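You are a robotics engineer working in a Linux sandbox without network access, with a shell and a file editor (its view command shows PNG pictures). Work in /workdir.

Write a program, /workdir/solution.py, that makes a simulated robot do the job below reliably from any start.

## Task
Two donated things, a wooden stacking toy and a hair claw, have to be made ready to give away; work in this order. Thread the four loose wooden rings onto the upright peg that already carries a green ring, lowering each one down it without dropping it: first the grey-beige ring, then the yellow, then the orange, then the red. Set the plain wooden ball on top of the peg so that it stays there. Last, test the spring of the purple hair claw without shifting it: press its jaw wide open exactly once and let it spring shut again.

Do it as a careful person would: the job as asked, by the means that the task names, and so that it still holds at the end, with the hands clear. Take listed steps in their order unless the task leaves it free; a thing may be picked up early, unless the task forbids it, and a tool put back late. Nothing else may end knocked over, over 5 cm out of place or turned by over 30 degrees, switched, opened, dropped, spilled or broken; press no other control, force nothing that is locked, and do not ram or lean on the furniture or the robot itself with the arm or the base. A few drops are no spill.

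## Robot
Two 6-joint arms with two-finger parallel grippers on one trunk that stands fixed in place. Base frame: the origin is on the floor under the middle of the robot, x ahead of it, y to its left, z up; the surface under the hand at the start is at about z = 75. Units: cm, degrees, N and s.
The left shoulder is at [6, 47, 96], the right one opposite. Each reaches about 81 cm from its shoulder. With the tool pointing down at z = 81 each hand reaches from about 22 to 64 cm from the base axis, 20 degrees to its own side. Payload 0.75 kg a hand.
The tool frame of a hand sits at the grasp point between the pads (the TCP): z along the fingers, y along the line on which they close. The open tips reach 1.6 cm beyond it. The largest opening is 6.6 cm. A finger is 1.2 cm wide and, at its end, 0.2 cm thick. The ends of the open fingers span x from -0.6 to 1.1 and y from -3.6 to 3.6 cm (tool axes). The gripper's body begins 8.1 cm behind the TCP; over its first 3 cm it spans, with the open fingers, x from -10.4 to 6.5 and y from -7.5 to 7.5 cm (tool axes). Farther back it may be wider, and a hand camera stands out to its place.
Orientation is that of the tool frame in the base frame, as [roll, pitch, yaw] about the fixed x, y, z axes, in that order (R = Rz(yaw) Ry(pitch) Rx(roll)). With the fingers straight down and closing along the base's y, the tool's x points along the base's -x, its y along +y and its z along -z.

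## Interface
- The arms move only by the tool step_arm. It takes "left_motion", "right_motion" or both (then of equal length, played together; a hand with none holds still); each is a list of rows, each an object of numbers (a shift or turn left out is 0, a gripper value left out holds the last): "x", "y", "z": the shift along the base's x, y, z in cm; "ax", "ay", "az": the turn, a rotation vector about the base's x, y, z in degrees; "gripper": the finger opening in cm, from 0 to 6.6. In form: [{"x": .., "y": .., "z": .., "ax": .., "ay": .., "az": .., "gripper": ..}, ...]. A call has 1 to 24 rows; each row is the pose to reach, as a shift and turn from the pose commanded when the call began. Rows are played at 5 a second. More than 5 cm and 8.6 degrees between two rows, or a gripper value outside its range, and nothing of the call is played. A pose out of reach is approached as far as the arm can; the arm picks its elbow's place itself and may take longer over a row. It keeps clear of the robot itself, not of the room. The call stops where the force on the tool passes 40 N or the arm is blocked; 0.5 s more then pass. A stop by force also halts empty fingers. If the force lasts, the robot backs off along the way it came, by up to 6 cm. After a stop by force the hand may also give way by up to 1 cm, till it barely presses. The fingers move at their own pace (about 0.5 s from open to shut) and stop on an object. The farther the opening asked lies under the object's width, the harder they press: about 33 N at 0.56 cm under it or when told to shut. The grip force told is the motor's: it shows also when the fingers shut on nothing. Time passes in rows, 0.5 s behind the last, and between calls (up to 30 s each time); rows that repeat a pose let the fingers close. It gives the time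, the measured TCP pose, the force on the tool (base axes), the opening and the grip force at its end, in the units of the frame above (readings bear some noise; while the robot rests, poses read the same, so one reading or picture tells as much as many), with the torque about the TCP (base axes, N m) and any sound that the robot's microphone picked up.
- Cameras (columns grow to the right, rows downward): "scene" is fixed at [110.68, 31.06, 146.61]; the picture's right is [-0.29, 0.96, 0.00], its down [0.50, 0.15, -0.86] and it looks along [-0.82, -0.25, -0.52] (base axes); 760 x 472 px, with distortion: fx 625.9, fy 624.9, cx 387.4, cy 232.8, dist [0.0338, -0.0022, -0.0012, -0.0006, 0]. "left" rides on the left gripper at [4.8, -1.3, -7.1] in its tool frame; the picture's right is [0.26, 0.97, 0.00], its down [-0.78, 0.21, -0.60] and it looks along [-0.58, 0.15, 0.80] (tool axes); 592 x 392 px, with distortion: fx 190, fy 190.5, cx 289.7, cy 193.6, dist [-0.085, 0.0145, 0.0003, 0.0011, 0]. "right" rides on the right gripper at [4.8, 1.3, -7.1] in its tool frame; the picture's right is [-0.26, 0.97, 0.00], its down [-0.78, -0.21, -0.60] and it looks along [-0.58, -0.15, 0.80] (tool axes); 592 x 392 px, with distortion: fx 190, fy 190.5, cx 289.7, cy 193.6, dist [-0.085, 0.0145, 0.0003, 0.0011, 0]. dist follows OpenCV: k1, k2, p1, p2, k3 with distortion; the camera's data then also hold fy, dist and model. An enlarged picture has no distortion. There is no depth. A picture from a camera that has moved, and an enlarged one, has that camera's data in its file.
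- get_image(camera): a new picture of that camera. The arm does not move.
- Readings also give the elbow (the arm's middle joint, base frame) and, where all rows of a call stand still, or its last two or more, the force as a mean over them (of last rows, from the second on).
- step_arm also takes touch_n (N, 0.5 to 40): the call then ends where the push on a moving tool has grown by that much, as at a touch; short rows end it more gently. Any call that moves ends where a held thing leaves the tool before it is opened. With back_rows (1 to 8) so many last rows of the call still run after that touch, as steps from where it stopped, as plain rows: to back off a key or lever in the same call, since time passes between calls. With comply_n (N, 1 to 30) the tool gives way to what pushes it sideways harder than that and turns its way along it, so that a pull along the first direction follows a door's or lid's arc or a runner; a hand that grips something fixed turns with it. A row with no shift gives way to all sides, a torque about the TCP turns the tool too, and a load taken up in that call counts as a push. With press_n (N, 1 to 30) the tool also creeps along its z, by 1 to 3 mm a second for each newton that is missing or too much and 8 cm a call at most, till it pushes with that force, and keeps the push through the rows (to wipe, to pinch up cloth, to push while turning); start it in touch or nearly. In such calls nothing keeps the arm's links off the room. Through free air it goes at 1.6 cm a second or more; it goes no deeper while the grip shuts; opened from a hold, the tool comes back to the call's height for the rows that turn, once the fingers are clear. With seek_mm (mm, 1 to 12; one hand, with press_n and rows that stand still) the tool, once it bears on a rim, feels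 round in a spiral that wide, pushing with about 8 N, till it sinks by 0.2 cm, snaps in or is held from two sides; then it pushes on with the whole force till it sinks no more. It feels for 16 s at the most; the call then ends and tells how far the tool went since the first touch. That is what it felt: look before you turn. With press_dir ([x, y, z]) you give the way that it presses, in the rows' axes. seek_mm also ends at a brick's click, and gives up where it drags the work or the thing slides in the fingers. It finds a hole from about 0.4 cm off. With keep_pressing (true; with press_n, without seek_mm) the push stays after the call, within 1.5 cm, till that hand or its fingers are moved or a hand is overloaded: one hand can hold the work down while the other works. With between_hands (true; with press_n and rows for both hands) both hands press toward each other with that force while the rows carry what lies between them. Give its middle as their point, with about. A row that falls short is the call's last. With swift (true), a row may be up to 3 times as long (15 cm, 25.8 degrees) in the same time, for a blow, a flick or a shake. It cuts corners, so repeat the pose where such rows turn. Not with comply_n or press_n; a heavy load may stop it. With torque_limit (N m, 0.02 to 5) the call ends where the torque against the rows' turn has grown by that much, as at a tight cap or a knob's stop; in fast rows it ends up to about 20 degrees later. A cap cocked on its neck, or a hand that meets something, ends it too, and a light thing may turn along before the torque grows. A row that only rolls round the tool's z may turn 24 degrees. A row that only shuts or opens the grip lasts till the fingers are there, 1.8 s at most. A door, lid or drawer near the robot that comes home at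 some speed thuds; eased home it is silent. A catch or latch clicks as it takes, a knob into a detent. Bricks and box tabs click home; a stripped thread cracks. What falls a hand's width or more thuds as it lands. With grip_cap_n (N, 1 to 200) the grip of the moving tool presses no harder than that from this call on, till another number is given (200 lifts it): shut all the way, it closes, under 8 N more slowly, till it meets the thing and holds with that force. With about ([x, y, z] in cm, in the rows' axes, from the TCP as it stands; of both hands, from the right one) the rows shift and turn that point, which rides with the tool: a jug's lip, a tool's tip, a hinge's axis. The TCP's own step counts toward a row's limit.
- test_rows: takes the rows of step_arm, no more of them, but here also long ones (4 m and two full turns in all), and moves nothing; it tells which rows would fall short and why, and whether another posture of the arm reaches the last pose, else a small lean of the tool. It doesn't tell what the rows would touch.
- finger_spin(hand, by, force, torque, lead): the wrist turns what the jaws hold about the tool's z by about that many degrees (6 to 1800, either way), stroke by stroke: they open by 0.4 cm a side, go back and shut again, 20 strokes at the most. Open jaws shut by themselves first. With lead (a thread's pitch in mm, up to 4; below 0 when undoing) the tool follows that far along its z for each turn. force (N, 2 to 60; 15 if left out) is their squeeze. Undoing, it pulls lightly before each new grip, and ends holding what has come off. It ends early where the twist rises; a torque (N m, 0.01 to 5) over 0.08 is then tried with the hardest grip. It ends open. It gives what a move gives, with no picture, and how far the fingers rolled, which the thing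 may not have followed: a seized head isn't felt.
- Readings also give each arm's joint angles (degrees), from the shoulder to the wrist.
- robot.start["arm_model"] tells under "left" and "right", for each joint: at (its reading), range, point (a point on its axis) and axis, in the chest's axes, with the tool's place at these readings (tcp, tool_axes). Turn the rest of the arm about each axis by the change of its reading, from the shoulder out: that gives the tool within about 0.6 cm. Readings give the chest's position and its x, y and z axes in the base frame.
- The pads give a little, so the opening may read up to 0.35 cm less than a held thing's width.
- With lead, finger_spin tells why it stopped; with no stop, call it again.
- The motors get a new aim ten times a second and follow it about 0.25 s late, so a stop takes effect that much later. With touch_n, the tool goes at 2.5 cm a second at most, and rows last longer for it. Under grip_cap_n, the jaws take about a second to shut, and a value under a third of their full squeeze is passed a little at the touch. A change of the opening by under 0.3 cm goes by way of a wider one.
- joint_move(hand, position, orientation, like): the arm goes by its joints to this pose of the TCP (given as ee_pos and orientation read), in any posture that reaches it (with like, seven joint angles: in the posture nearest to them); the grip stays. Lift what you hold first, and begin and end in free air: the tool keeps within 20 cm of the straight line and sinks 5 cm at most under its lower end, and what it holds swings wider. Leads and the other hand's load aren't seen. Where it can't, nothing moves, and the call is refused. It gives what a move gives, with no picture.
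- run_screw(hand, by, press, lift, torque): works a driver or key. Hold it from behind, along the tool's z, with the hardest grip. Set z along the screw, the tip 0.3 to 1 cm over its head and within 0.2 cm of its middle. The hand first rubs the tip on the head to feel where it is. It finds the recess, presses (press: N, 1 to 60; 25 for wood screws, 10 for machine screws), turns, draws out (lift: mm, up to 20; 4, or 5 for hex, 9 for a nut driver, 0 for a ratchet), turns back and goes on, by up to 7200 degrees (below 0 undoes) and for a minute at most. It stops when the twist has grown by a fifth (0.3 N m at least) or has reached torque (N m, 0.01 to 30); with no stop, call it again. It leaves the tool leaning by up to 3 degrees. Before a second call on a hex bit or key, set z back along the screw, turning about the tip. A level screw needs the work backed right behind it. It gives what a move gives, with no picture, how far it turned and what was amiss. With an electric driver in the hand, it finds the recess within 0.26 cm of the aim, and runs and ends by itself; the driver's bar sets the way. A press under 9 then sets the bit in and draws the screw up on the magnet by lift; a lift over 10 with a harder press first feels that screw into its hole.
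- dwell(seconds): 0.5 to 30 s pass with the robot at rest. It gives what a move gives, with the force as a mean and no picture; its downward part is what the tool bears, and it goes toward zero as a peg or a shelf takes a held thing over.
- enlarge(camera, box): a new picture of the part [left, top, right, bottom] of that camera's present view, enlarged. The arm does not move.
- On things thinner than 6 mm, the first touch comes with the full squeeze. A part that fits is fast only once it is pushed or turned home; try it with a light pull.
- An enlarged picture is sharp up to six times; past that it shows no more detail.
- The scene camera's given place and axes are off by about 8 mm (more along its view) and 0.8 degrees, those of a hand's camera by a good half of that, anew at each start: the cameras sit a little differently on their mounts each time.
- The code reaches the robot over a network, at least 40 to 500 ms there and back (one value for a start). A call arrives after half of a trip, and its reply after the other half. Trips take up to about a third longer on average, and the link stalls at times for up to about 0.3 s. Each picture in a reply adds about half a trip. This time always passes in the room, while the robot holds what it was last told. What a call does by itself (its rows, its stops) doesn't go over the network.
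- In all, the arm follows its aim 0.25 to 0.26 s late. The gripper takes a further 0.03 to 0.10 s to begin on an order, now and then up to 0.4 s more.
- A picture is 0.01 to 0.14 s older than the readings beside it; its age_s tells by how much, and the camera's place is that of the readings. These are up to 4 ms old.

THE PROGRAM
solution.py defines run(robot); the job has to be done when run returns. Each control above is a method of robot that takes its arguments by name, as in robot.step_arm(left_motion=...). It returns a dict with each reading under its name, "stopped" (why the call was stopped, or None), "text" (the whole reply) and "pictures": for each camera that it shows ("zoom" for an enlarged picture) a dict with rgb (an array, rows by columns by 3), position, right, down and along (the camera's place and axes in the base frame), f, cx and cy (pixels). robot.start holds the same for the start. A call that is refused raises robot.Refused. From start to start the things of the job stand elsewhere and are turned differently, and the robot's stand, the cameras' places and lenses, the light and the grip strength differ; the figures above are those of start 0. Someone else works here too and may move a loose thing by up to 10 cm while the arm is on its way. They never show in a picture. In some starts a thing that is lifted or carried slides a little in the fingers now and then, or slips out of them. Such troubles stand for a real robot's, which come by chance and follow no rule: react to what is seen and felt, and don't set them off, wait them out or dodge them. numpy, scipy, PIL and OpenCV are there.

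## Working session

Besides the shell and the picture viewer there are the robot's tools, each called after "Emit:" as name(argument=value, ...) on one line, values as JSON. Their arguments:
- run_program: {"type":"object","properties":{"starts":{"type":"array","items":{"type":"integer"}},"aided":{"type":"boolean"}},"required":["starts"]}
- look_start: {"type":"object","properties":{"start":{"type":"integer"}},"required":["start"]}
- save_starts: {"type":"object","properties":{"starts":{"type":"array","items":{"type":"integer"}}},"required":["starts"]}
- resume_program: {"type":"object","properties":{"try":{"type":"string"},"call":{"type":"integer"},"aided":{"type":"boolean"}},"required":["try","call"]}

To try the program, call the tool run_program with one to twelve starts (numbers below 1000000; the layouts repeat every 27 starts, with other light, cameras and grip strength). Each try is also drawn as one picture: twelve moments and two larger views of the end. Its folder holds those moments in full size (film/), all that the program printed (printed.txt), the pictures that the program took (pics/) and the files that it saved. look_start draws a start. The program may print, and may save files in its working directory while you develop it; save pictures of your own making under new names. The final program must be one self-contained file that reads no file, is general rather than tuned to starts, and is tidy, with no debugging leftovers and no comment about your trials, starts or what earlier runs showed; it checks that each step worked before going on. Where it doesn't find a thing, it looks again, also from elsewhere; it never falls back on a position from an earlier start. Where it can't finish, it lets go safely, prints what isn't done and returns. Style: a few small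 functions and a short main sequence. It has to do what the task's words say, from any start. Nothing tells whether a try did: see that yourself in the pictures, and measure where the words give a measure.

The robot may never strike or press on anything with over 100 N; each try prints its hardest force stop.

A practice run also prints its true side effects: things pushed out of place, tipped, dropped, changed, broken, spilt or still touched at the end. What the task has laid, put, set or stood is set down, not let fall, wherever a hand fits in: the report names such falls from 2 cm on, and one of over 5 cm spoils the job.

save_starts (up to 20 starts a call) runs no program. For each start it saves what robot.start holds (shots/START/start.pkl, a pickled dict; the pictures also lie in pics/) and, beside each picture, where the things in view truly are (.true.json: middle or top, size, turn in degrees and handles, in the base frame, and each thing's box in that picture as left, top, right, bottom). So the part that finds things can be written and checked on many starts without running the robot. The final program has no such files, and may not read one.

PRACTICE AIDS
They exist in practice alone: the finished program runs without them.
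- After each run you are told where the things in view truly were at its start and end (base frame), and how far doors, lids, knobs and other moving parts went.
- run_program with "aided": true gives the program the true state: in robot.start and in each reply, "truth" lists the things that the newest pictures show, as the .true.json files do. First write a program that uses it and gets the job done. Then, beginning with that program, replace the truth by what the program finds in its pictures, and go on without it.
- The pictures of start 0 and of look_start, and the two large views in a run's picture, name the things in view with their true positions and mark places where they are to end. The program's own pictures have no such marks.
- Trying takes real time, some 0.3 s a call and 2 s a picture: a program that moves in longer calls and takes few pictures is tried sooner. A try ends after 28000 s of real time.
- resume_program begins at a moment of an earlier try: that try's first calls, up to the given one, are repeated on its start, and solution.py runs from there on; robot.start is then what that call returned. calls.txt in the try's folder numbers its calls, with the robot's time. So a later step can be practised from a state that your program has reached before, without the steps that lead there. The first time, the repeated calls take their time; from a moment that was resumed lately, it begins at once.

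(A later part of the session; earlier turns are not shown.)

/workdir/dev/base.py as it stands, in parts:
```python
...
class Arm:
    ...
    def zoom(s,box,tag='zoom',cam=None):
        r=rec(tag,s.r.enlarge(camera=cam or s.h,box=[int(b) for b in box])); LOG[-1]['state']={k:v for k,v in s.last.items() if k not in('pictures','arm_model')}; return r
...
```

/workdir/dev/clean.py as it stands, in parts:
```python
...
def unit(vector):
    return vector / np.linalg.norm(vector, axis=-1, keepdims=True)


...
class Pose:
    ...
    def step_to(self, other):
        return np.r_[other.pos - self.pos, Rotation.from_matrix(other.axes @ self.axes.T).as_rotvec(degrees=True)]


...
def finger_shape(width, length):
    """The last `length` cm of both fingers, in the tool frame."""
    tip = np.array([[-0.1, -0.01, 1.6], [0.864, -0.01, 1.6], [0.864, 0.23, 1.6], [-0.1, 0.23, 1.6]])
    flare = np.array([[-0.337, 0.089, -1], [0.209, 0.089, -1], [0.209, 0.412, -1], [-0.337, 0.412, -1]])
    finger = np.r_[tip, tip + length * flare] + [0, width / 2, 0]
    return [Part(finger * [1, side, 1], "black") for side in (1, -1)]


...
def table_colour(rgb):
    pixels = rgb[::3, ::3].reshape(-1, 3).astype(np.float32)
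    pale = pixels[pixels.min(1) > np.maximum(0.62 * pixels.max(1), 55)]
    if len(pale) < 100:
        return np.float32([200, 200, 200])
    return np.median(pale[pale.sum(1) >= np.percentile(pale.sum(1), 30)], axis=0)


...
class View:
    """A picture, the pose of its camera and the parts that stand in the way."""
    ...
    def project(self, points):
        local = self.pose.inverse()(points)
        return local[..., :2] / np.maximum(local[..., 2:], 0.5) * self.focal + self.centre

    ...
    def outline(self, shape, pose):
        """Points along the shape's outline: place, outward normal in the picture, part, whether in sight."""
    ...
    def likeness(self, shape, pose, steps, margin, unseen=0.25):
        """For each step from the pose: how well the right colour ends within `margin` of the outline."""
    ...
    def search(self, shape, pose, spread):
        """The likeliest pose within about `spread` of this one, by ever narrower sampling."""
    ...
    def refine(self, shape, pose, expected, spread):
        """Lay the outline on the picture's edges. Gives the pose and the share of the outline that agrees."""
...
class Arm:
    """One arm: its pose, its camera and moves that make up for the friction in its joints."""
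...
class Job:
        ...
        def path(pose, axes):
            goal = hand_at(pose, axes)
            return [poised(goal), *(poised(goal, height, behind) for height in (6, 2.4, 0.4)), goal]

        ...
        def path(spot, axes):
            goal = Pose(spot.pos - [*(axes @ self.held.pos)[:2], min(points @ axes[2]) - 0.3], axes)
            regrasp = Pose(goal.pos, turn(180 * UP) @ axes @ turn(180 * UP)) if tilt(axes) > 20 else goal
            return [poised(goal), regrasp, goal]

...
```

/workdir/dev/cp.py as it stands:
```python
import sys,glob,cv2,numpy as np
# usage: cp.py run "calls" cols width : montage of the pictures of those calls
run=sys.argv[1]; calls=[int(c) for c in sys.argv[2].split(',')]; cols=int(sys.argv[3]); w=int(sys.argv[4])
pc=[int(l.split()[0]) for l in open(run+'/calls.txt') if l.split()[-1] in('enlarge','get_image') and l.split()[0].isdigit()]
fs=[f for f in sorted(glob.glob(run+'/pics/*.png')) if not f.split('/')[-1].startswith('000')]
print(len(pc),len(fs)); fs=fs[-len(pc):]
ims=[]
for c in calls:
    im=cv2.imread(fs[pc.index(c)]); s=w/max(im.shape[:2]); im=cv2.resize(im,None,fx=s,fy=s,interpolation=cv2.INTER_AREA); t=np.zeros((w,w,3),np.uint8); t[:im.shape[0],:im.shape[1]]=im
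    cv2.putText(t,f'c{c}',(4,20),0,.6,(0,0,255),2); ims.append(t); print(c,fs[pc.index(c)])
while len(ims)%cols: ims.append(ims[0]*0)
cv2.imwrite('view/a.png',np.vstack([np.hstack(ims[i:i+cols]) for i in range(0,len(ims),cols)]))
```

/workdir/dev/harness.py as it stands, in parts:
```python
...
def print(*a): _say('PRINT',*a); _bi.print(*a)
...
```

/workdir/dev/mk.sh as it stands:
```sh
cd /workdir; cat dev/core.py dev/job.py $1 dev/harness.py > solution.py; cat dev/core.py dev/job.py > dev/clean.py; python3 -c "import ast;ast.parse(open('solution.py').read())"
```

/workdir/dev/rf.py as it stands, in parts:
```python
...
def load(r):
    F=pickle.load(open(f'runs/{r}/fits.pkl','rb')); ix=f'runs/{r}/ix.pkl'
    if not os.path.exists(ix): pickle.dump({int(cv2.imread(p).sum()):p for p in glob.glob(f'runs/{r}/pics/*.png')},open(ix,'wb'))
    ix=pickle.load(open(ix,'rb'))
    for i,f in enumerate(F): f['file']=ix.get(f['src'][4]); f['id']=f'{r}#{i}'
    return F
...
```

Emit:
run_program(starts=[1012,1013,1014,1015,1016,1017,1018,1019,1020,1021,1022,1023])

```text
start 1012: the program ran to its end; ended at 354 s after 217 calls; force stops 0; side effects: none; picture: runs/042_start1012/film.png
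truly, at the start (base frame, cm): stacking ring middle [62.0, -18.1, 75.9], turned 129.0 degrees; stacking peg middle [39.0, -23.0, 81.3], turned -90.0 degrees; stacking ring middle [40.8, -12.9, 75.9], turned -45.0 degrees; stacking ring middle [26.7, -39.5, 75.9], turned -12.0 degrees; stacking ring middle [24.6, -27.1, 75.9], turned -32.0 degrees; wooden ball middle [56.4, 4.4, 77.2], turned -108.0 degrees; hair claw jaw middle [35.8, 0.0, 76.7], turned to -0.0 degrees (shut 0.0, open 60.0); hair claw middle [33.4, 0.0, 77.2], turned -90.0 degrees; stacking ring middle [39.0, -23.0, 77.7], turned -90.0 degrees; nail polish bottle cap middle [53.1, -56.7, 79.5], turned -90.0 degrees; nail polish bottle cap middle [50.1, -61.8, 79.5], turned -90.0 degrees; nail polish bottle cap middle [52.5, -59.7, 79.5], turned -90.0 degrees; nail polish bottle cap middle [47.7, -63.9, 79.5], turned -90.0 degrees; nail polish bottle cap middle [57.3, -55.5, 79.5], turned -90.0 degrees; nail polish bottle cap middle [55.8, -58.2, 79.5], turned -90.0 degrees; gift box lid middle [54.9, 27.0, 83.9], turned -88.0 degrees
truly, at the end (base frame, cm): stacking ring middle [38.9, -23.0, 79.6], turned 137.0 degrees; stacking peg middle [39.0, -23.0, 81.3], turned -90.0 degrees; stacking ring middle [39.1, -22.9, 81.4], turned 56.0 degrees; stacking ring middle [38.9, -23.0, 83.3], turned -96.0 degrees; stacking ring middle [38.8, -23.0, 85.1], turned -153.0 degrees; wooden ball middle [39.0, -22.9, 88.3], turned -127.0 degrees; hair claw jaw middle [36.1, 0.1, 76.7], turned to -0.0 degrees (shut 0.0, open 60.0); hair claw middle [33.6, 0.1, 77.2], turned -90.0 degrees; stacking ring middle [39.0, -23.0, 77.7], turned -90.0 degrees; gift box lid middle [54.9, 27.0, 83.9], turned -88.0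 degrees; packing card middle [47.0, 59.0, 75.0], turned -90.0 degrees; gift box middle [54.9, 27.0, 79.8], turned -88.0 degrees; ink pad middle [59.0, 55.0, 75.8], turned -90.0 degrees; rubber stamp middle [57.0, 65.0, 78.9], turned -90.0 degrees; song book middle [56.1, -33.0, 75.6], turned -102.0 degrees
truly, parts that move: hair claw jaw turns from 0 (shut) to 60 (open) degrees: -0 at the start, -0 to 60 on the way, -0 at the end; rear wheels turns from 0 (shut) to 360 (open) degrees: -0 at the start, -0 to -0 on the way, -0 at the end; front wheels turns from 0 (shut) to 360 (open) degrees: -0 at the start, -0 to -0 on the way, -0 at the end

start 1013: the program ran to its end; ended at 374 s after 255 calls; force stops 0; side effects: none; picture: runs/042_start1013/film.png
truly, at the start (base frame, cm): stacking ring middle [45.4, -16.4, 75.9], turned -32.0 degrees; stacking peg middle [34.0, -23.0, 81.3], turned -90.0 degrees; stacking ring middle [35.6, -12.9, 75.9], turned 118.0 degrees; stacking ring middle [30.6, -34.1, 75.9], turned -162.0 degrees; stacking ring middle [25.2, -21.2, 75.9], turned 105.0 degrees; wooden ball middle [37.6, 0.6, 77.2], turned -48.0 degrees; hair claw jaw middle [30.8, 0.0, 76.7], turned to -0.0 degrees (shut 0.0, open 60.0); hair claw middle [28.4, 0.0, 77.2], turned -90.0 degrees; nail polish bottle cap middle [48.1, -56.7, 79.5], turned -90.0 degrees; nail polish bottle cap middle [47.5, -59.7, 79.5], turned -90.0 degrees; nail polish bottle cap middle [52.3, -55.5, 79.5], turned -90.0 degrees; nail polish bottle cap middle [45.1, -61.8, 79.5], turned -90.0 degrees; nail polish bottle cap middle [50.8, -58.2, 79.5], turned -90.0 degrees; stacking ring middle [34.0, -23.0, 77.7], turned -90.0 degrees; nail polish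 bottle cap middle [42.7, -63.9, 79.5], turned -90.0 degrees; nail polish bottle middle [48.1, -56.7, 78.6], turned -90.0 degrees
truly, at the end (base frame, cm): stacking ring middle [34.3, -23.1, 79.6], turned -78.0 degrees; stacking peg middle [34.1, -23.0, 81.3], turned -90.0 degrees; stacking ring middle [34.3, -23.1, 81.4], turned -150.0 degrees; stacking ring middle [34.3, -23.1, 83.3], turned 113.0 degrees; stacking ring middle [34.2, -23.2, 85.1], turned -176.0 degrees; wooden ball middle [34.3, -23.1, 88.3], turned -4.0 degrees; hair claw jaw middle [30.9, -0.1, 76.7], turned to -0.0 degrees (shut 0.0, open 60.0); hair claw middle [28.4, -0.1, 77.2], turned -90.0 degrees; stacking ring middle [34.1, -23.0, 77.7], turned -90.0 degrees; gift box lid middle [49.9, 27.0, 83.9], turned -88.0 degrees; packing card middle [42.0, 59.0, 75.0], turned -90.0 degrees; ink pad middle [54.0, 55.0, 75.8], turned -90.0 degrees; gift box middle [49.9, 27.0, 79.8], turned -88.0 degrees; rubber stamp middle [52.0, 65.0, 78.9], turned -90.0 degrees; song book middle [51.1, -33.0, 75.6], turned -102.0 degrees
truly, parts that move: hair claw jaw turns from 0 (shut) to 60 (open) degrees: -0 at the start, -0 to 60 on the way, -0 at the end; rear wheels turns from 0 (shut) to 360 (open) degrees: -0 at the start, -0 to -0 on the way, -0 at the end; front wheels turns from 0 (shut) to 360 (open) degrees: -0 at the start, -0 to -0 on the way, -0 at the end

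start 1014: the program ran to its end; ended at 417 s after 255 calls; force stops 0; side effects: none; picture: runs/042_start1014/film.png
truly, at the start (base frame, cm): stacking ring middle [61.3, -17.2, 75.9], turned -33.0 degrees; stacking peg middle [44.0, -23.0, 81.3], turned -90.0 degrees; stacking ring middle [47.0, -11.3, 75.9], turned 166.0 degrees; stacking ring middle [44.9, -31.8, 75.9], turned 155.0 degrees; stacking ring middle [33.4, -26.4, 75.9], turned 93.0 degrees; wooden ball middle [52.6, 2.3, 77.2], turned -150.0 degrees; hair claw jaw middle [40.8, 0.0, 76.7], turned to -0.0 degrees (shut 0.0, open 60.0); hair claw middle [38.4, 0.0, 77.2], turned -90.0 degrees; stacking ring middle [44.0, -23.0, 77.7], turned -90.0 degrees
truly, at the end (base frame, cm): stacking ring middle [44.0, -23.1, 79.6], turned 47.0 degrees; stacking peg middle [44.0, -23.1, 81.3], turned -90.0 degrees; stacking ring middle [44.1, -23.2, 81.4], turned 157.0 degrees; stacking ring middle [44.0, -23.2, 83.3], turned 106.0 degrees; stacking ring middle [44.0, -23.0, 85.1], turned 161.0 degrees; wooden ball middle [44.1, -23.1, 88.3], turned -166.0 degrees; hair claw jaw middle [41.1, 0.1, 76.7], turned to -0.0 degrees (shut 0.0, open 60.0); hair claw middle [38.7, 0.1, 77.2], turned -91.0 degrees; stacking ring middle [44.0, -23.1, 77.7], turned -90.0 degrees; gift box lid middle [59.9, 27.0, 83.9], turned -88.0 degrees; packing card middle [52.0, 59.0, 75.0], turned -90.0 degrees; gift box middle [59.9, 27.0, 79.8], turned -88.0 degrees; ink pad middle [64.0, 55.0, 75.8], turned -90.0 degrees; rubber stamp middle [62.0, 65.0, 78.9], turned -90.0 degrees; song book middle [61.1, -33.0, 75.6], turned -102.0 degrees
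truly, parts that move: hair claw jaw turns from 0 (shut) to 60 (open) degrees: -0 at the start, -0 to 60 on the way, -0 at the end; rear wheels turns from 0 (shut) to 360 (open) degrees: -0 at the start, -0 to -0 on the way, -0 at the end; front wheels turns from 0 (shut) to 360 (open) degrees: -0 at the start, -0 to -0 on the way, -0 at the end
Trying again: the grey-beige ring is not where it was.
Trying again: the ball is not between the fingers.

start 1015: the program ran to its end; ended at 384 s after 238 calls; force stops 0; side effects: none; picture: runs/042_start1015/film.png
truly, at the start (base frame, cm): stacking ring middle [55.6, -16.0, 75.9], turned 154.0 degrees; stacking peg middle [44.6, -24.6, 81.3], turned -98.0 degrees; stacking ring middle [47.0, -13.0, 75.9], turned -90.0 degrees; stacking ring middle [44.4, -32.9, 75.9], turned -84.0 degrees; stacking ring middle [34.7, -28.0, 75.9], turned 8.0 degrees; wooden ball middle [62.3, -4.9, 77.2], turned 147.0 degrees; hair claw jaw middle [40.8, 0.0, 76.7], turned to -0.0 degrees (shut 0.0, open 60.0); hair claw middle [38.4, 0.0, 77.2], turned -90.0 degrees; stacking ring middle [44.6, -24.6, 77.7], turned -98.0 degrees
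truly, at the end (base frame, cm): stacking ring middle [44.4, -24.7, 79.6], turned 180.0 degrees; stacking peg middle [44.5, -24.7, 81.3], turned -98.0 degrees; stacking ring middle [44.4, -24.7, 81.4], turned -112.0 degrees; stacking ring middle [44.3, -24.7, 83.3], turned -136.0 degrees; stacking ring middle [44.4, -24.8, 85.1], turned 69.0 degrees; wooden ball middle [44.4, -24.8, 88.3], turned 130.0 degrees; hair claw jaw middle [41.0, 0.2, 76.7], turned to -0.0 degrees (shut 0.0, open 60.0); hair claw middle [38.5, 0.2, 77.2], turned -90.0 degrees; stacking ring middle [44.5, -24.7, 77.7], turned -98.0 degrees; gift box lid middle [59.9, 27.0, 83.9], turned -88.0 degrees; packing card middle [52.0, 59.0, 75.0], turned -90.0 degrees; gift box middle [59.9, 27.0, 79.8], turned -88.0 degrees; ink pad middle [64.0, 55.0, 75.8], turned -90.0 degrees; rubber stamp middle [62.0, 65.0, 78.9], turned -90.0 degrees; song book middle [61.1, -33.0, 75.6], turned -102.0 degrees
truly, parts that move: hair claw jaw turns from 0 (shut) to 60 (open) degrees: -0 at the start, -0 to 60 on the way, -0 at the end; rear wheels turns from 0 (shut) to 360 (open) degrees: -0 at the start, -0 to -0 on the way, -0 at the end; front wheels turns from 0 (shut) to 360 (open) degrees: -0 at the start, -0 to -0 on the way, -0 at the end

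start 1016: the program ran to its end; ended at 381 s after 237 calls; force stops 0; side effects: none; picture: runs/042_start1016/film.png
truly, at the start (base frame, cm): stacking ring middle [61.4, -14.6, 75.9], turned -137.0 degrees; stacking peg middle [44.8, -22.6, 81.3], turned 159.0 degrees; stacking ring middle [47.0, -13.0, 75.9], turned -90.0 degrees; stacking ring middle [43.1, -32.2, 75.9], turned 102.0 degrees; stacking ring middle [30.8, -16.5, 75.9], turned -52.0 degrees; wooden ball middle [46.4, -1.6, 77.2], turned -168.0 degrees; hair claw jaw middle [40.8, 0.0, 76.7], turned to -0.0 degrees (shut 0.0, open 60.0); hair claw middle [38.4, 0.0, 77.2], turned -90.0 degrees; stacking ring middle [44.8, -22.6, 77.7], turned 159.0 degrees
truly, at the end (base frame, cm): stacking ring middle [44.4, -22.9, 79.6], turned -159.0 degrees; stacking peg middle [44.5, -22.7, 81.3], turned 159.0 degrees; stacking ring middle [44.3, -22.8, 81.4], turned -97.0 degrees; stacking ring middle [44.5, -22.8, 83.3], turned 55.0 degrees; stacking ring middle [44.4, -22.8, 85.1], turned -5.0 degrees; wooden ball middle [44.5, -22.8, 88.3], turned -164.0 degrees; hair claw jaw middle [41.0, 0.2, 76.7], turned to -0.0 degrees (shut 0.0, open 60.0); hair claw middle [38.6, 0.2, 77.2], turned -91.0 degrees; stacking ring middle [44.5, -22.7, 77.7], turned 159.0 degrees; gift box lid middle [59.9, 27.0, 83.9], turned -88.0 degrees; packing card middle [52.0, 59.0, 75.0], turned -90.0 degrees; gift box middle [59.9, 27.0, 79.8], turned -88.0 degrees; ink pad middle [64.0, 55.0, 75.8], turned -90.0 degrees; rubber stamp middle [62.0, 65.0, 78.9], turned -90.0 degrees; song book middle [61.1, -33.0, 75.6], turned -102.0 degrees
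truly, parts that move: hair claw jaw turns from 0 (shut) to 60 (open) degrees: -0 at the start, -0 to 60 on the way, -0 at the end; rear wheels turns from 0 (shut) to 360 (open) degrees: -0 at the start, -0 to -0 on the way, -0 at the end; front wheels turns from 0 (shut) to 360 (open) degrees: -0 at the start, -0 to -0 on the way, -0 at the end
Trying again: the grey-beige ring is not where it was.

start 1017: the program ran to its end; ended at 343 s after 224 calls; force stops 0; side effects: none; picture: runs/042_start1017/film.png
truly, at the start (base frame, cm): stacking ring middle [52.5, -16.0, 75.9], turned -122.0 degrees; stacking peg middle [37.0, -23.1, 81.3], turned -91.0 degrees; stacking ring middle [41.1, -8.4, 75.9], turned 163.0 degrees; stacking ring middle [34.7, -33.4, 75.9], turned -129.0 degrees; stacking ring middle [23.8, -19.4, 75.9], turned 114.0 degrees; wooden ball middle [63.5, -9.1, 77.2], turned -3.0 degrees; hair claw jaw middle [35.8, 0.0, 76.7], turned to -0.0 degrees (shut 0.0, open 60.0); hair claw middle [33.4, 0.0, 77.2], turned -90.0 degrees; stacking ring middle [37.0, -23.1, 77.7], turned -91.0 degrees; gift box lid middle [54.9, 27.0, 83.9], turned -88.0 degrees; song book middle [56.1, -33.0, 75.6], turned -102.0 degrees; nail polish bottle cap middle [53.1, -56.7, 79.5], turned -90.0 degrees; nail polish bottle cap middle [52.5, -59.7, 79.5], turned -90.0 degrees; nail polish bottle cap middle [57.3, -55.5, 79.5], turned -90.0 degrees; nail polish bottle cap middle [50.1, -61.8, 79.5], turned -90.0 degrees
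truly, at the end (base frame, cm): stacking ring middle [37.0, -23.2, 79.6], turned -99.0 degrees; stacking peg middle [36.8, -23.1, 81.3], turned -91.0 degrees; stacking ring middle [37.0, -23.1, 81.4], turned 105.0 degrees; stacking ring middle [37.0, -23.1, 83.3], turned 161.0 degrees; stacking ring middle [36.9, -23.1, 85.1], turned 3.0 degrees; wooden ball middle [37.0, -23.2, 88.3], turned 15.0 degrees; hair claw jaw middle [35.9, 0.0, 76.7], turned to -0.0 degrees (shut 0.0, open 60.0); hair claw middle [33.5, -0.1, 77.2], turned -88.0 degrees; stacking ring middle [36.8, -23.1, 77.7], turned -91.0 degrees; gift box lid middle [54.9, 27.0, 83.9], turned -88.0 degrees; packing card middle [47.0, 59.0, 75.0], turned -90.0 degrees; gift box middle [54.9, 27.0, 79.8], turned -88.0 degrees; ink pad middle [59.0, 55.0, 75.8], turned -90.0 degrees; rubber stamp middle [57.0, 65.0, 78.9], turned -90.0 degrees; song book middle [56.1, -33.0, 75.6], turned -102.0 degrees
truly, parts that move: hair claw jaw turns from 0 (shut) to 60 (open) degrees: -0 at the start, -0 to 60 on the way, -0 at the end; rear wheels turns from 0 (shut) to 360 (open) degrees: -0 at the start, -0 to -0 on the way, -0 at the end; front wheels turns from 0 (shut) to 360 (open) degrees: -0 at the start, -0 to -0 on the way, -0 at the end

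start 1018: the program ran to its end; ended at 424 s after 229 calls; force stops 0; side effects: none; picture: runs/042_start1018/film.png
truly, at the start (base frame, cm): stacking ring middle [62.4, -16.8, 75.9], turned 86.0 degrees; stacking peg middle [42.2, -25.1, 81.3], turned 93.0 degrees; stacking ring middle [46.4, -14.9, 75.9], turned 177.0 degrees; stacking ring middle [36.7, -36.4, 75.9], turned 171.0 degrees; stacking ring middle [33.1, -20.4, 75.9], turned 70.0 degrees; wooden ball middle [53.1, 3.0, 77.2], turned 55.0 degrees; hair claw jaw middle [40.8, 0.0, 76.7], turned to -0.0 degrees (shut 0.0, open 60.0); hair claw middle [38.4, 0.0, 77.2], turned -90.0 degrees; stacking ring middle [42.2, -25.1, 77.7], turned 93.0 degrees; nail polish bottle cap middle [58.1, -56.7, 79.5], turned -90.0 degrees; nail polish bottle cap middle [55.1, -61.8, 79.5], turned -90.0 degrees; nail polish bottle cap middle [57.5, -59.7, 79.5], turned -90.0 degrees; song book middle [61.1, -33.0, 75.6], turned -102.0 degrees; nail polish bottle cap middle [52.7, -63.9, 79.5], turned -90.0 degrees; rice cake bag middle [38.6, -63.9, 76.4], turned -167.0 degrees; nail polish bottle cap middle [62.3, -55.5, 79.5], turned -90.0 degrees
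truly, at the end (base frame, cm): stacking ring middle [41.9, -25.1, 79.6], turned 61.0 degrees; stacking peg middle [42.1, -25.1, 81.3], turned 93.0 degrees; stacking ring middle [41.9, -25.1, 81.4], turned 170.0 degrees; stacking ring middle [42.0, -25.1, 83.3], turned 114.0 degrees; stacking ring middle [42.0, -25.0, 85.1], turned 127.0 degrees; wooden ball middle [42.0, -25.1, 88.3], turned 12.0 degrees; hair claw jaw middle [40.9, 0.1, 76.7], turned to -0.0 degrees (shut 0.0, open 60.0); hair claw middle [38.4, 0.2, 77.2], turned -91.0 degrees; stacking ring middle [42.1, -25.1, 77.7], turned 93.0 degrees; gift box lid middle [59.9, 27.0, 83.9], turned -88.0 degrees; packing card middle [52.0, 59.0, 75.0], turned -90.0 degrees; gift box middle [59.9, 27.0, 79.8], turned -88.0 degrees; ink pad middle [64.0, 55.0, 75.8], turned -90.0 degrees; rubber stamp middle [62.0, 65.0, 78.9], turned -90.0 degrees; song book middle [61.1, -33.0, 75.6], turned -102.0 degrees
truly, parts that move: hair claw jaw turns from 0 (shut) to 60 (open) degrees: -0 at the start, -0 to 60 on the way, -0 at the end; rear wheels turns from 0 (shut) to 360 (open) degrees: -0 at the start, -0 to -0 on the way, -0 at the end; front wheels turns from 0 (shut) to 360 (open) degrees: -0 at the start, -0 to -0 on the way, -0 at the end

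start 1019: the program ran to its end; ended at 382 s after 246 calls; force stops 0; side effects: none; picture: runs/042_start1019/film.png
truly, at the start (base frame, cm): stacking ring middle [53.4, -17.3, 75.9], turned -99.0 degrees; stacking peg middle [34.4, -25.3, 81.3], turned 171.0 degrees; stacking ring middle [39.2, -8.5, 75.9], turned -116.0 degrees; stacking ring middle [34.0, -37.5, 75.9], turned 105.0 degrees; stacking ring middle [25.1, -29.4, 75.9], turned -81.0 degrees; wooden ball middle [49.7, 0.1, 77.2], turned 152.0 degrees; hair claw jaw middle [30.8, 0.0, 76.7], turned to -0.0 degrees (shut 0.0, open 60.0); gift box lid middle [49.9, 27.0, 83.9], turned -88.0 degrees; packing card middle [42.0, 59.0, 75.0], turned -90.0 degrees; ink pad middle [54.0, 55.0, 75.8], turned -90.0 degrees; rubber stamp middle [52.0, 65.0, 78.9], turned -90.0 degrees; gift box middle [49.9, 27.0, 79.8], turned -88.0 degrees; kitchen scale tare button middle [63.4, 51.5, 76.9], slid to -0.0 (shut 0.0, open 0.2); stacking ring middle [34.4, -25.3, 77.7], turned 171.0 degrees; kitchen scale middle [72.0, 57.0, 75.9], turned -90.0 degrees; nail polish bottle cap middle [48.1, -56.7, 79.5], turned -90.0 degrees
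truly, at the end (base frame, cm): stacking ring middle [34.4, -25.3, 79.6], turned -118.0 degrees; stacking peg middle [34.5, -25.2, 81.3], turned 171.0 degrees; stacking ring middle [34.4, -25.2, 81.4], turned -88.0 degrees; stacking ring middle [34.3, -25.2, 83.3], turned 37.0 degrees; stacking ring middle [34.4, -25.3, 85.1], turned 144.0 degrees; wooden ball middle [34.5, -25.3, 88.3], turned 146.0 degrees; hair claw jaw middle [30.8, 0.1, 76.7], turned to -0.0 degrees (shut 0.0, open 60.0); hair claw middle [28.3, 0.1, 77.2], turned -90.0 degrees; stacking ring middle [34.5, -25.2, 77.7], turned 171.0 degrees; gift box lid middle [49.9, 27.0, 83.9], turned -88.0 degrees; packing card middle [42.0, 59.0, 75.0], turned -90.0 degrees; ink pad middle [54.0, 55.0, 75.8], turned -90.0 degrees; gift box middle [49.9, 27.0, 79.8], turned -88.0 degrees; rubber stamp middle [52.0, 65.0, 78.9], turned -90.0 degrees; kitchen scale tare button middle [63.4, 51.5, 76.9], slid to -0.0 (shut 0.0, open 0.2); song book middle [51.1, -33.0, 75.6], turned -102.0 degrees
truly, parts that move: hair claw jaw turns from 0 (shut) to 60 (open) degrees: -0 at the start, -0 to 60 on the way, -0 at the end; kitchen scale tare button slides from 0 (shut) to 2 (open) mm: -0 at the start, -0 to -0 on the way, -0 at the end; rear wheels turns from 0 (shut) to 360 (open) degrees: -0 at the start, -0 to -0 on the way, -0 at the end; front wheels turns from 0 (shut) to 360 (open) degrees: -0 at the start, -0 to -0 on the way, -0 at the end
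Trying again: cannot make out the fingertips.
Trying again: cannot make out the fingertips.
Trying again: cannot make out the fingertips.
Trying again: cannot make out the fingertips.
Trying again: cannot make out the fingertips.

start 1020: the program ran to its end; ended at 388 s after 315 calls; force stops 0; side effects: none; picture: runs/042_start1020/film.png
truly, at the start (base frame, cm): stacking ring middle [49.3, -17.6, 75.9], turned -61.0 degrees; stacking peg middle [32.6, -25.1, 81.3], turned -78.0 degrees; stacking ring middle [38.8, -15.5, 75.9], turned -120.0 degrees; stacking ring middle [34.0, -34.1, 75.9], turned -27.0 degrees; stacking ring middle [23.5, -22.9, 75.9], turned 0.0 degrees; wooden ball middle [44.8, 5.3, 77.2], turned -89.0 degrees; hair claw jaw middle [30.8, 0.0, 76.7], turned to -0.0 degrees (shut 0.0, open 60.0); gift box lid middle [49.9, 27.0, 83.9], turned -88.0 degrees; packing card middle [42.0, 59.0, 75.0], turned -90.0 degrees; ink pad middle [54.0, 55.0, 75.8], turned -90.0 degrees; rubber stamp middle [52.0, 65.0, 78.9], turned -90.0 degrees; gift box middle [49.9, 27.0, 79.8], turned -88.0 degrees; kitchen scale tare button middle [63.4, 51.5, 76.9], slid to -0.0 (shut 0.0, open 0.2); stacking ring middle [32.6, -25.1, 77.7], turned -78.0 degrees; kitchen scale middle [72.0, 57.0, 75.9], turned -90.0 degrees; nail polish bottle cap middle [48.1, -56.7, 79.5], turned -90.0 degrees
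truly, at the end (base frame, cm): stacking ring middle [32.6, -25.0, 79.6], turned -5.0 degrees; stacking peg middle [32.6, -25.1, 81.3], turned -78.0 degrees; stacking ring middle [32.6, -25.3, 81.4], turned -26.0 degrees; stacking ring middle [32.5, -25.0, 83.3], turned -93.0 degrees; stacking ring middle [32.4, -25.1, 85.1], turned -105.0 degrees; wooden ball middle [32.4, -25.1, 88.3], turned -93.0 degrees; hair claw jaw middle [30.9, 0.2, 76.7], turned to -0.0 degrees (shut 0.0, open 60.0); hair claw middle [28.4, 0.1, 77.2], turned -90.0 degrees; stacking ring middle [32.6, -25.1, 77.7], turned -78.0 degrees; gift box lid middle [49.9, 27.0, 83.9], turned -88.0 degrees; packing card middle [42.0, 59.0, 75.0], turned -90.0 degrees; ink pad middle [54.0, 55.0, 75.8], turned -90.0 degrees; gift box middle [49.9, 27.0, 79.8], turned -88.0 degrees; rubber stamp middle [52.0, 65.0, 78.9], turned -90.0 degrees; kitchen scale tare button middle [63.4, 51.5, 76.9], slid to -0.0 (shut 0.0, open 0.2); song book middle [51.1, -33.0, 75.6], turned -102.0 degrees
truly, parts that move: hair claw jaw turns from 0 (shut) to 60 (open) degrees: -0 at the start, -0 to 60 on the way, -0 at the end; kitchen scale tare button slides from 0 (shut) to 2 (open) mm: -0 at the start, -0 to -0 on the way, -0 at the end; rear wheels turns from 0 (shut) to 360 (open) degrees: -0 at the start, -0 to -0 on the way, -0 at the end; front wheels turns from 0 (shut) to 360 (open) degrees: -0 at the start, -0 to -0 on the way, -0 at the end

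start 1021: the program ran to its end; ended at 430 s after 272 calls; force stops 0; side effects: none; picture: runs/042_start1021/film.png
truly, at the start (base frame, cm): stacking ring middle [62.6, -16.4, 75.9], turned 112.0 degrees; stacking peg middle [44.3, -25.0, 81.3], turned 87.0 degrees; stacking ring middle [52.2, -10.4, 75.9], turned -114.0 degrees; stacking ring middle [46.5, -36.7, 75.9], turned 62.0 degrees; stacking ring middle [27.8, -25.9, 75.9], turned -115.0 degrees; wooden ball middle [56.9, 3.1, 77.2], turned 27.0 degrees; hair claw jaw middle [40.8, 0.0, 76.7], turned to -0.0 degrees (shut 0.0, open 60.0); hair claw middle [38.4, 0.0, 77.2], turned -90.0 degrees; stacking ring middle [44.3, -25.0, 77.7], turned 87.0 degrees
truly, at the end (base frame, cm): stacking ring middle [44.1, -25.3, 79.6], turned 78.0 degrees; stacking peg middle [44.2, -25.1, 81.3], turned 87.0 degrees; stacking ring middle [44.0, -25.1, 81.4], turned -119.0 degrees; stacking ring middle [44.0, -25.1, 83.3], turned 17.0 degrees; stacking ring middle [44.1, -25.1, 85.1], turned 148.0 degrees; wooden ball middle [44.1, -25.2, 88.3], turned -16.0 degrees; hair claw jaw middle [40.8, 0.1, 76.7], turned to -0.0 degrees (shut 0.0, open 60.0); hair claw middle [38.3, 0.1, 77.2], turned -89.0 degrees; stacking ring middle [44.2, -25.1, 77.7], turned 87.0 degrees; gift box lid middle [59.9, 27.0, 83.9], turned -88.0 degrees; packing card middle [52.0, 59.0, 75.0], turned -90.0 degrees; gift box middle [59.9, 27.0, 79.8], turned -88.0 degrees; ink pad middle [64.0, 55.0, 75.8], turned -90.0 degrees; rubber stamp middle [62.0, 65.0, 78.9], turned -90.0 degrees; song book middle [61.1, -33.0, 75.6], turned -102.0 degrees
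truly, parts that move: hair claw jaw turns from 0 (shut) to 60 (open) degrees: -0 at the start, -0 to 60 on the way, -0 at the end; rear wheels turns from 0 (shut) to 360 (open) degrees: -0 at the start, -0 to -0 on the way, -0 at the end; front wheels turns from 0 (shut) to 360 (open) degrees: -0 at the start, -0 to -0 on the way, -0 at the end
Trying again: the ball is not between the fingers.
Trying again: the hand does not come to rest at its place.

start 1022: the program ran to its end; ended at 420 s after 230 calls; force stops 0; side effects: none; picture: runs/042_start1022/film.png
truly, at the start (base frame, cm): stacking ring middle [51.4, -16.8, 75.9], turned 78.0 degrees; stacking peg middle [35.7, -21.9, 81.3], turned 96.0 degrees; stacking ring middle [40.6, -11.6, 75.9], turned -108.0 degrees; stacking ring middle [38.9, -35.0, 75.9], turned -84.0 degrees; stacking ring middle [22.4, -21.4, 75.9], turned 25.0 degrees; wooden ball middle [60.8, -17.2, 77.2], turned 52.0 degrees; hair claw jaw middle [35.8, 0.0, 76.7], turned to -0.0 degrees (shut 0.0, open 60.0); hair claw middle [33.4, 0.0, 77.2], turned -90.0 degrees; stacking ring middle [35.7, -21.9, 77.7], turned 96.0 degrees; nail polish bottle cap middle [53.1, -56.7, 79.5], turned -90.0 degrees; gift box lid middle [54.9, 27.0, 83.9], turned -88.0 degrees; nail polish bottle cap middle [50.1, -61.8, 79.5], turned -90.0 degrees; nail polish bottle cap middle [47.7, -63.9, 79.5], turned -90.0 degrees; nail polish bottle cap middle [52.5, -59.7, 79.5], turned -90.0 degrees; nail polish bottle cap middle [55.8, -58.2, 79.5], turned -90.0 degrees; nail polish bottle cap middle [57.3, -55.5, 79.5], turned -90.0 degrees
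truly, at the end (base frame, cm): stacking ring middle [35.4, -21.9, 79.6], turned 63.0 degrees; stacking peg middle [35.6, -21.9, 81.3], turned 96.0 degrees; stacking ring middle [35.4, -21.9, 81.4], turned -3.0 degrees; stacking ring middle [35.4, -21.9, 83.3], turned -136.0 degrees; stacking ring middle [35.4, -21.9, 85.1], turned -93.0 degrees; wooden ball middle [35.5, -21.9, 88.3], turned 43.0 degrees; hair claw jaw middle [35.8, -0.1, 76.7], turned to -0.0 degrees (shut 0.0, open 60.0); hair claw middle [33.3, 0.0, 77.2], turned -90.0 degrees; stacking ring middle [35.6, -21.9, 77.7], turned 96.0 degrees; gift box lid middle [54.9, 27.0, 83.9], turned -88.0 degrees; packing card middle [47.0, 59.0, 75.0], turned -90.0 degrees; gift box middle [54.9, 27.0, 79.8], turned -88.0 degrees; ink pad middle [59.0, 55.0, 75.8], turned -90.0 degrees; rubber stamp middle [57.0, 65.0, 78.9], turned -90.0 degrees; song book middle [56.1, -33.0, 75.6], turned -102.0 degrees
truly, parts that move: hair claw jaw turns from 0 (shut) to 60 (open) degrees: -0 at the start, -0 to 60 on the way, -0 at the end; rear wheels turns from 0 (shut) to 360 (open) degrees: -0 at the start, -0 to -0 on the way, -0 at the end; front wheels turns from 0 (shut) to 360 (open) degrees: -0 at the start, -0 to -0 on the way, -0 at the end

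start 1023: the program ran to its end; ended at 368 s after 235 calls; force stops 0; side effects: none; picture: runs/042_start1023/film.png
truly, at the start (base frame, cm): stacking ring middle [50.4, -16.3, 75.9], turned -131.0 degrees; stacking peg middle [36.5, -25.0, 81.3], turned -64.0 degrees; stacking ring middle [41.4, -14.4, 75.9], turned 89.0 degrees; stacking ring middle [38.4, -39.2, 75.9], turned -74.0 degrees; stacking ring middle [25.3, -31.7, 75.9], turned -30.0 degrees; wooden ball middle [59.4, 0.9, 77.2], turned -79.0 degrees; hair claw jaw middle [35.8, 0.0, 76.7], turned to -0.0 degrees (shut 0.0, open 60.0); stacking ring middle [36.5, -25.0, 77.7], turned -64.0 degrees; gift box lid middle [54.9, 27.0, 83.9], turned -88.0 degrees; packing card middle [47.0, 59.0, 75.0], turned -90.0 degrees; nail polish bottle cap middle [53.1, -56.7, 79.5], turned -90.0 degrees; ink pad middle [59.0, 55.0, 75.8], turned -90.0 degrees; nail polish bottle cap middle [52.5, -59.7, 79.5], turned -90.0 degrees; nail polish bottle cap middle [50.1, -61.8, 79.5], turned -90.0 degrees; nail polish bottle cap middle [57.3, -55.5, 79.5], turned -90.0 degrees; gift box middle [54.9, 27.0, 79.8], turned -88.0 degrees
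truly, at the end (base frame, cm): stacking ring middle [36.3, -24.9, 79.6], turned -102.0 degrees; stacking peg middle [36.5, -25.0, 81.3], turned -64.0 degrees; stacking ring middle [36.4, -24.9, 81.4], turned 92.0 degrees; stacking ring middle [36.3, -25.0, 83.3], turned -131.0 degrees; stacking ring middle [36.4, -24.9, 85.1], turned -111.0 degrees; wooden ball middle [36.5, -24.9, 88.3], turned -104.0 degrees; hair claw jaw middle [35.8, 0.0, 76.7], turned to -0.0 degrees (shut 0.0, open 60.0); hair claw middle [33.3, 0.0, 77.2], turned -89.0 degrees; stacking ring middle [36.5, -25.0, 77.7], turned -64.0 degrees; gift box lid middle [54.9, 27.0, 83.9], turned -88.0 degrees; packing card middle [47.0, 59.0, 75.0], turned -90.0 degrees; ink pad middle [59.0, 55.0, 75.8], turned -90.0 degrees; gift box middle [54.9, 27.0, 79.8], turned -88.0 degrees; rubber stamp middle [57.0, 65.0, 78.9], turned -90.0 degrees; kitchen scale tare button middle [68.4, 51.5, 76.9], slid to -0.0 (shut 0.0, open 0.2); song book middle [56.1, -33.0, 75.6], turned -102.0 degrees
truly, parts that move: hair claw jaw turns from 0 (shut) to 60 (open) degrees: -0 at the start, -0 to 60 on the way, -0 at the end; rear wheels turns from 0 (shut) to 360 (open) degrees: -0 at the start, -0 to -0 on the way, -0 at the end; front wheels turns from 0 (shut) to 360 (open) degrees: -0 at the start, -0 to -0 on the way, -0 at the end; kitchen scale tare button slides from 0 (shut) to 2 (open) mm: -0 at the start, -0 to -0 on the way, -0 at the end
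```

```bash
cd /workdir; head -30 runs/042_start1019/calls.txt | tr '\n' ';'; echo; python3 dev/cp.py runs/042_start1019 "3,11,13,14" 2 600
```

```text
1 0.1 s enlarge;2 4.5 s joint_move;3 4.7 s enlarge;4 6.0 s joint_move;5 6.2 s enlarge;6 7.5 s joint_move;7 7.8 s enlarge;8 9.0 s joint_move;9 9.2 s enlarge;10 10.5 s joint_move;11 10.7 s enlarge;12 12.0 s joint_move;13 12.2 s enlarge;14 12.8 s enlarge;15 14.7 s joint_move;16 16.6 s step_arm;17 16.8 s enlarge;18 20.1 s step_arm;19 20.2 s enlarge;20 21.4 s enlarge;21 23.3 s joint_move;22 23.6 s get_image;23 25.6 s test_rows;24 27.6 s joint_move;25 27.7 s enlarge;26 31.5 s enlarge;27 34.8 s step_arm;28 35.0 s enlarge;29 37.1 s step_arm;30 37.3 s enlarge;
85 85
3 runs/042_start1019/pics/003_zoom.png
11 runs/042_start1019/pics/012_zoom.png
13 runs/042_start1019/pics/015_zoom.png
14 runs/042_start1019/pics/016_zoom.png
```

View /workdir/view/a.png

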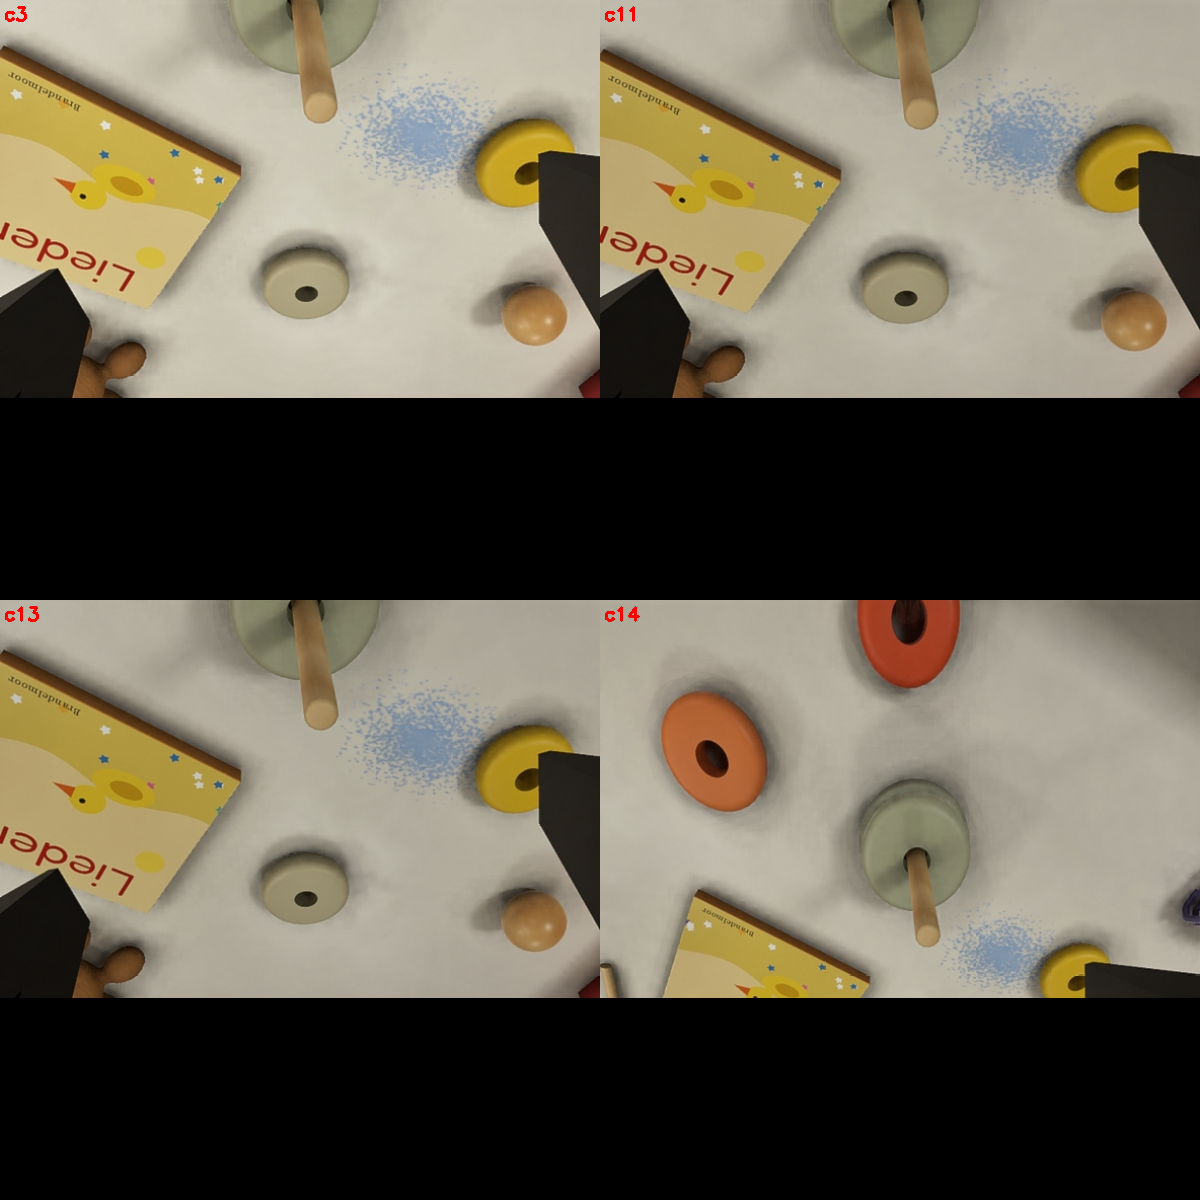

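Emit:
save_starts(starts=[1019])

```text
shots/1019: start.pkl, pics/000_scene.true.json, pics/000_right.true.json, pics/000_left.true.json
```

```bash
cd /workdir; cat > /tmp/f.py <<'E'
import pickle,json,sys,cv2,numpy as np,glob
sys.path.insert(0,'dev')
import clean as C
np.set_printoptions(precision=2,suppress=True,linewidth=200)
class R: pass
r=R(); r.start=pickle.load(open('shots/1019/start.pkl','rb')); arm=C.Arm(r,'right'); print(arm.mount.pos,arm.tint)
out=[]
for f in sorted(glob.glob('runs/042_start1019/pics/*zoom.png'))[1:7]:
    p=json.load(open(f[:-3]+'json')); p['rgb']=cv2.imread(f)[...,::-1].copy(); arm.tints.append(C.unit(C.table_colour(p['rgb'])))
    v=C.View(p,arm.mount,arm.tint); sp=np.array([.6,.6,.7,.4,.4,.4]); sh,nom=C.finger_shape(C.OPEN,4),C.Pose([0,0,0])
    g=v.search(sh,nom,sp); q,s=v.refine(sh,g,nom,sp)
    print(f[-12:],nom.step_to(g),v.likeness(sh,g,np.zeros((1,6)),.08),nom.step_to(q),s,v.outline(sh,g)[3].mean(),v.outline(sh,g)[3].sum())
    im=v.rgb[...,::-1].copy()
    for pose,col in ((g,(255,0,0)),(q,(0,0,255)),(nom,(0,255,0))):
        for u in v.project(v.outline(sh,pose)[0]): cv2.circle(im,tuple(int(a) for a in u),2,col,-1)
    out.append(im)
cv2.imwrite('view/b.png',np.vstack([np.hstack(out[:2]),np.hstack(out[4:])]))
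E
python3 /tmp/f.py; cat dev/mounts.py
```

```text
[ 4.77  1.16 -7.02] [0.6  0.59 0.55]
003_zoom.png [ 0.25  0.03 -1.45  0.14  0.05  0.48] [0.38] [ 0.34 -0.   -1.79  0.03  0.12  0.05] 0.0 0.225 45
006_zoom.png [ 0.17 -0.12 -1.5  -0.01 -1.31 -1.12] [0.34] [ 0.35 -0.   -1.78 -0.04 -0.09  0.03] 0.0 0.23 46
008_zoom.png [ 0.24  0.   -1.51  0.02  0.11  0.21] [0.38] [ 0.34 -0.   -1.78  0.    0.12  0.06] 0.0 0.225 45
010_zoom.png [ 0.29 -0.07 -1.51  0.19 -0.87 -0.73] [0.37] [ 0.34 -0.   -1.79 -0.09  0.09  0.02] 0.0 0.225 45
012_zoom.png [ 0.26 -0.04 -1.42  0.24 -0.48 -0.18] [0.36] [ 0.34  0.   -1.79  0.    0.11  0.08] 0.0 0.23 46
015_zoom.png [ 0.14  0.   -1.34 -0.45 -1.09 -0.79] [0.33] [ 0.25  0.05 -1.54 -0.11 -0.12  0.38] 0.8372093023255814 0.235 47
import pickle,numpy as np
from scipy.spatial.transform import Rotation as Rot
np.set_printoptions(precision=2,suppress=True,linewidth=200)
for s in range(40):
    d=pickle.load(open(f'shots/{s}/start.pkl','rb'))
    for h in ['right']:
        R=Rot.from_euler('xyz',d[h+'_orientation'],degrees=True).as_matrix();p=np.array(d[h+'_ee_pos']);c=d['pictures'][h]
        print(s,R.T@(c['position']-p),R.T@c['right'],R.T@c['along'],c['f'],c['cx'],c['cy'],c['fy'],c['dist'][:2],c['rgb'].shape,d['pictures']['scene']['rgb'].shape,d[h+'_width'])
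```

View /workdir/view/b.png

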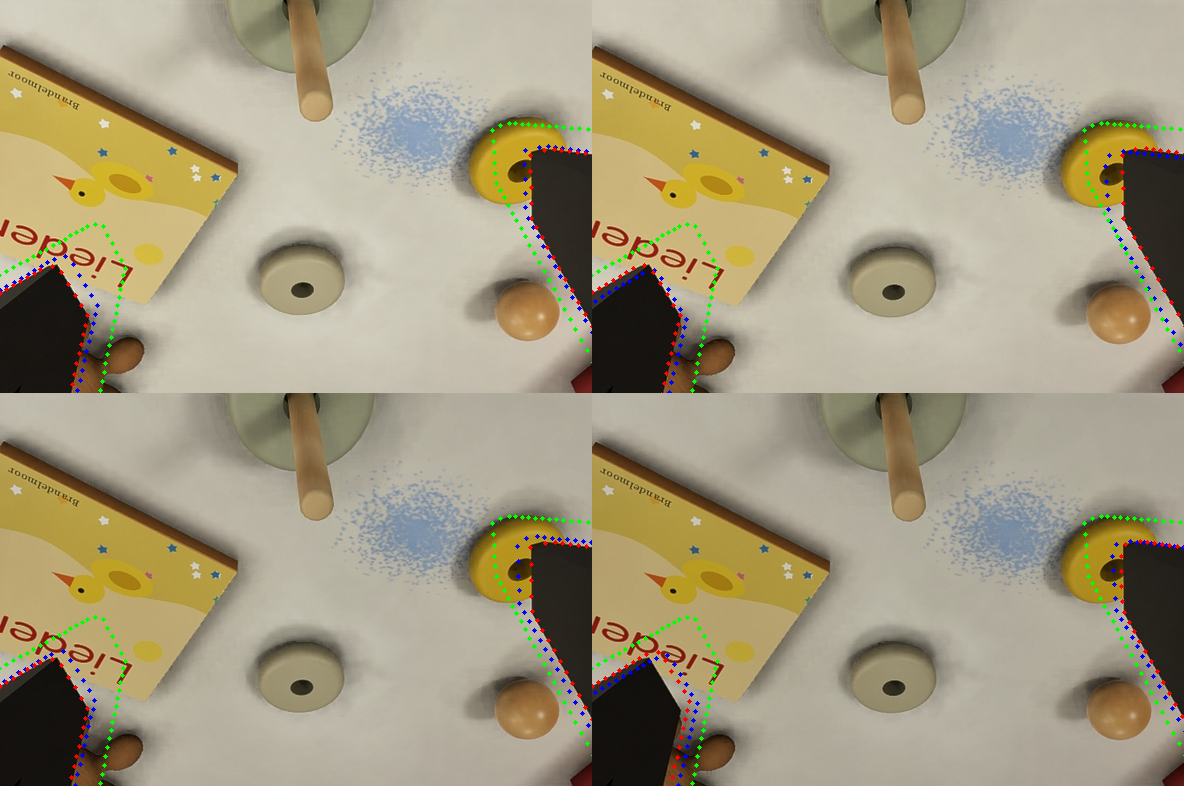

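```bash
cd /workdir; sh dev/mk.sh; echo built
```

```text
built
```

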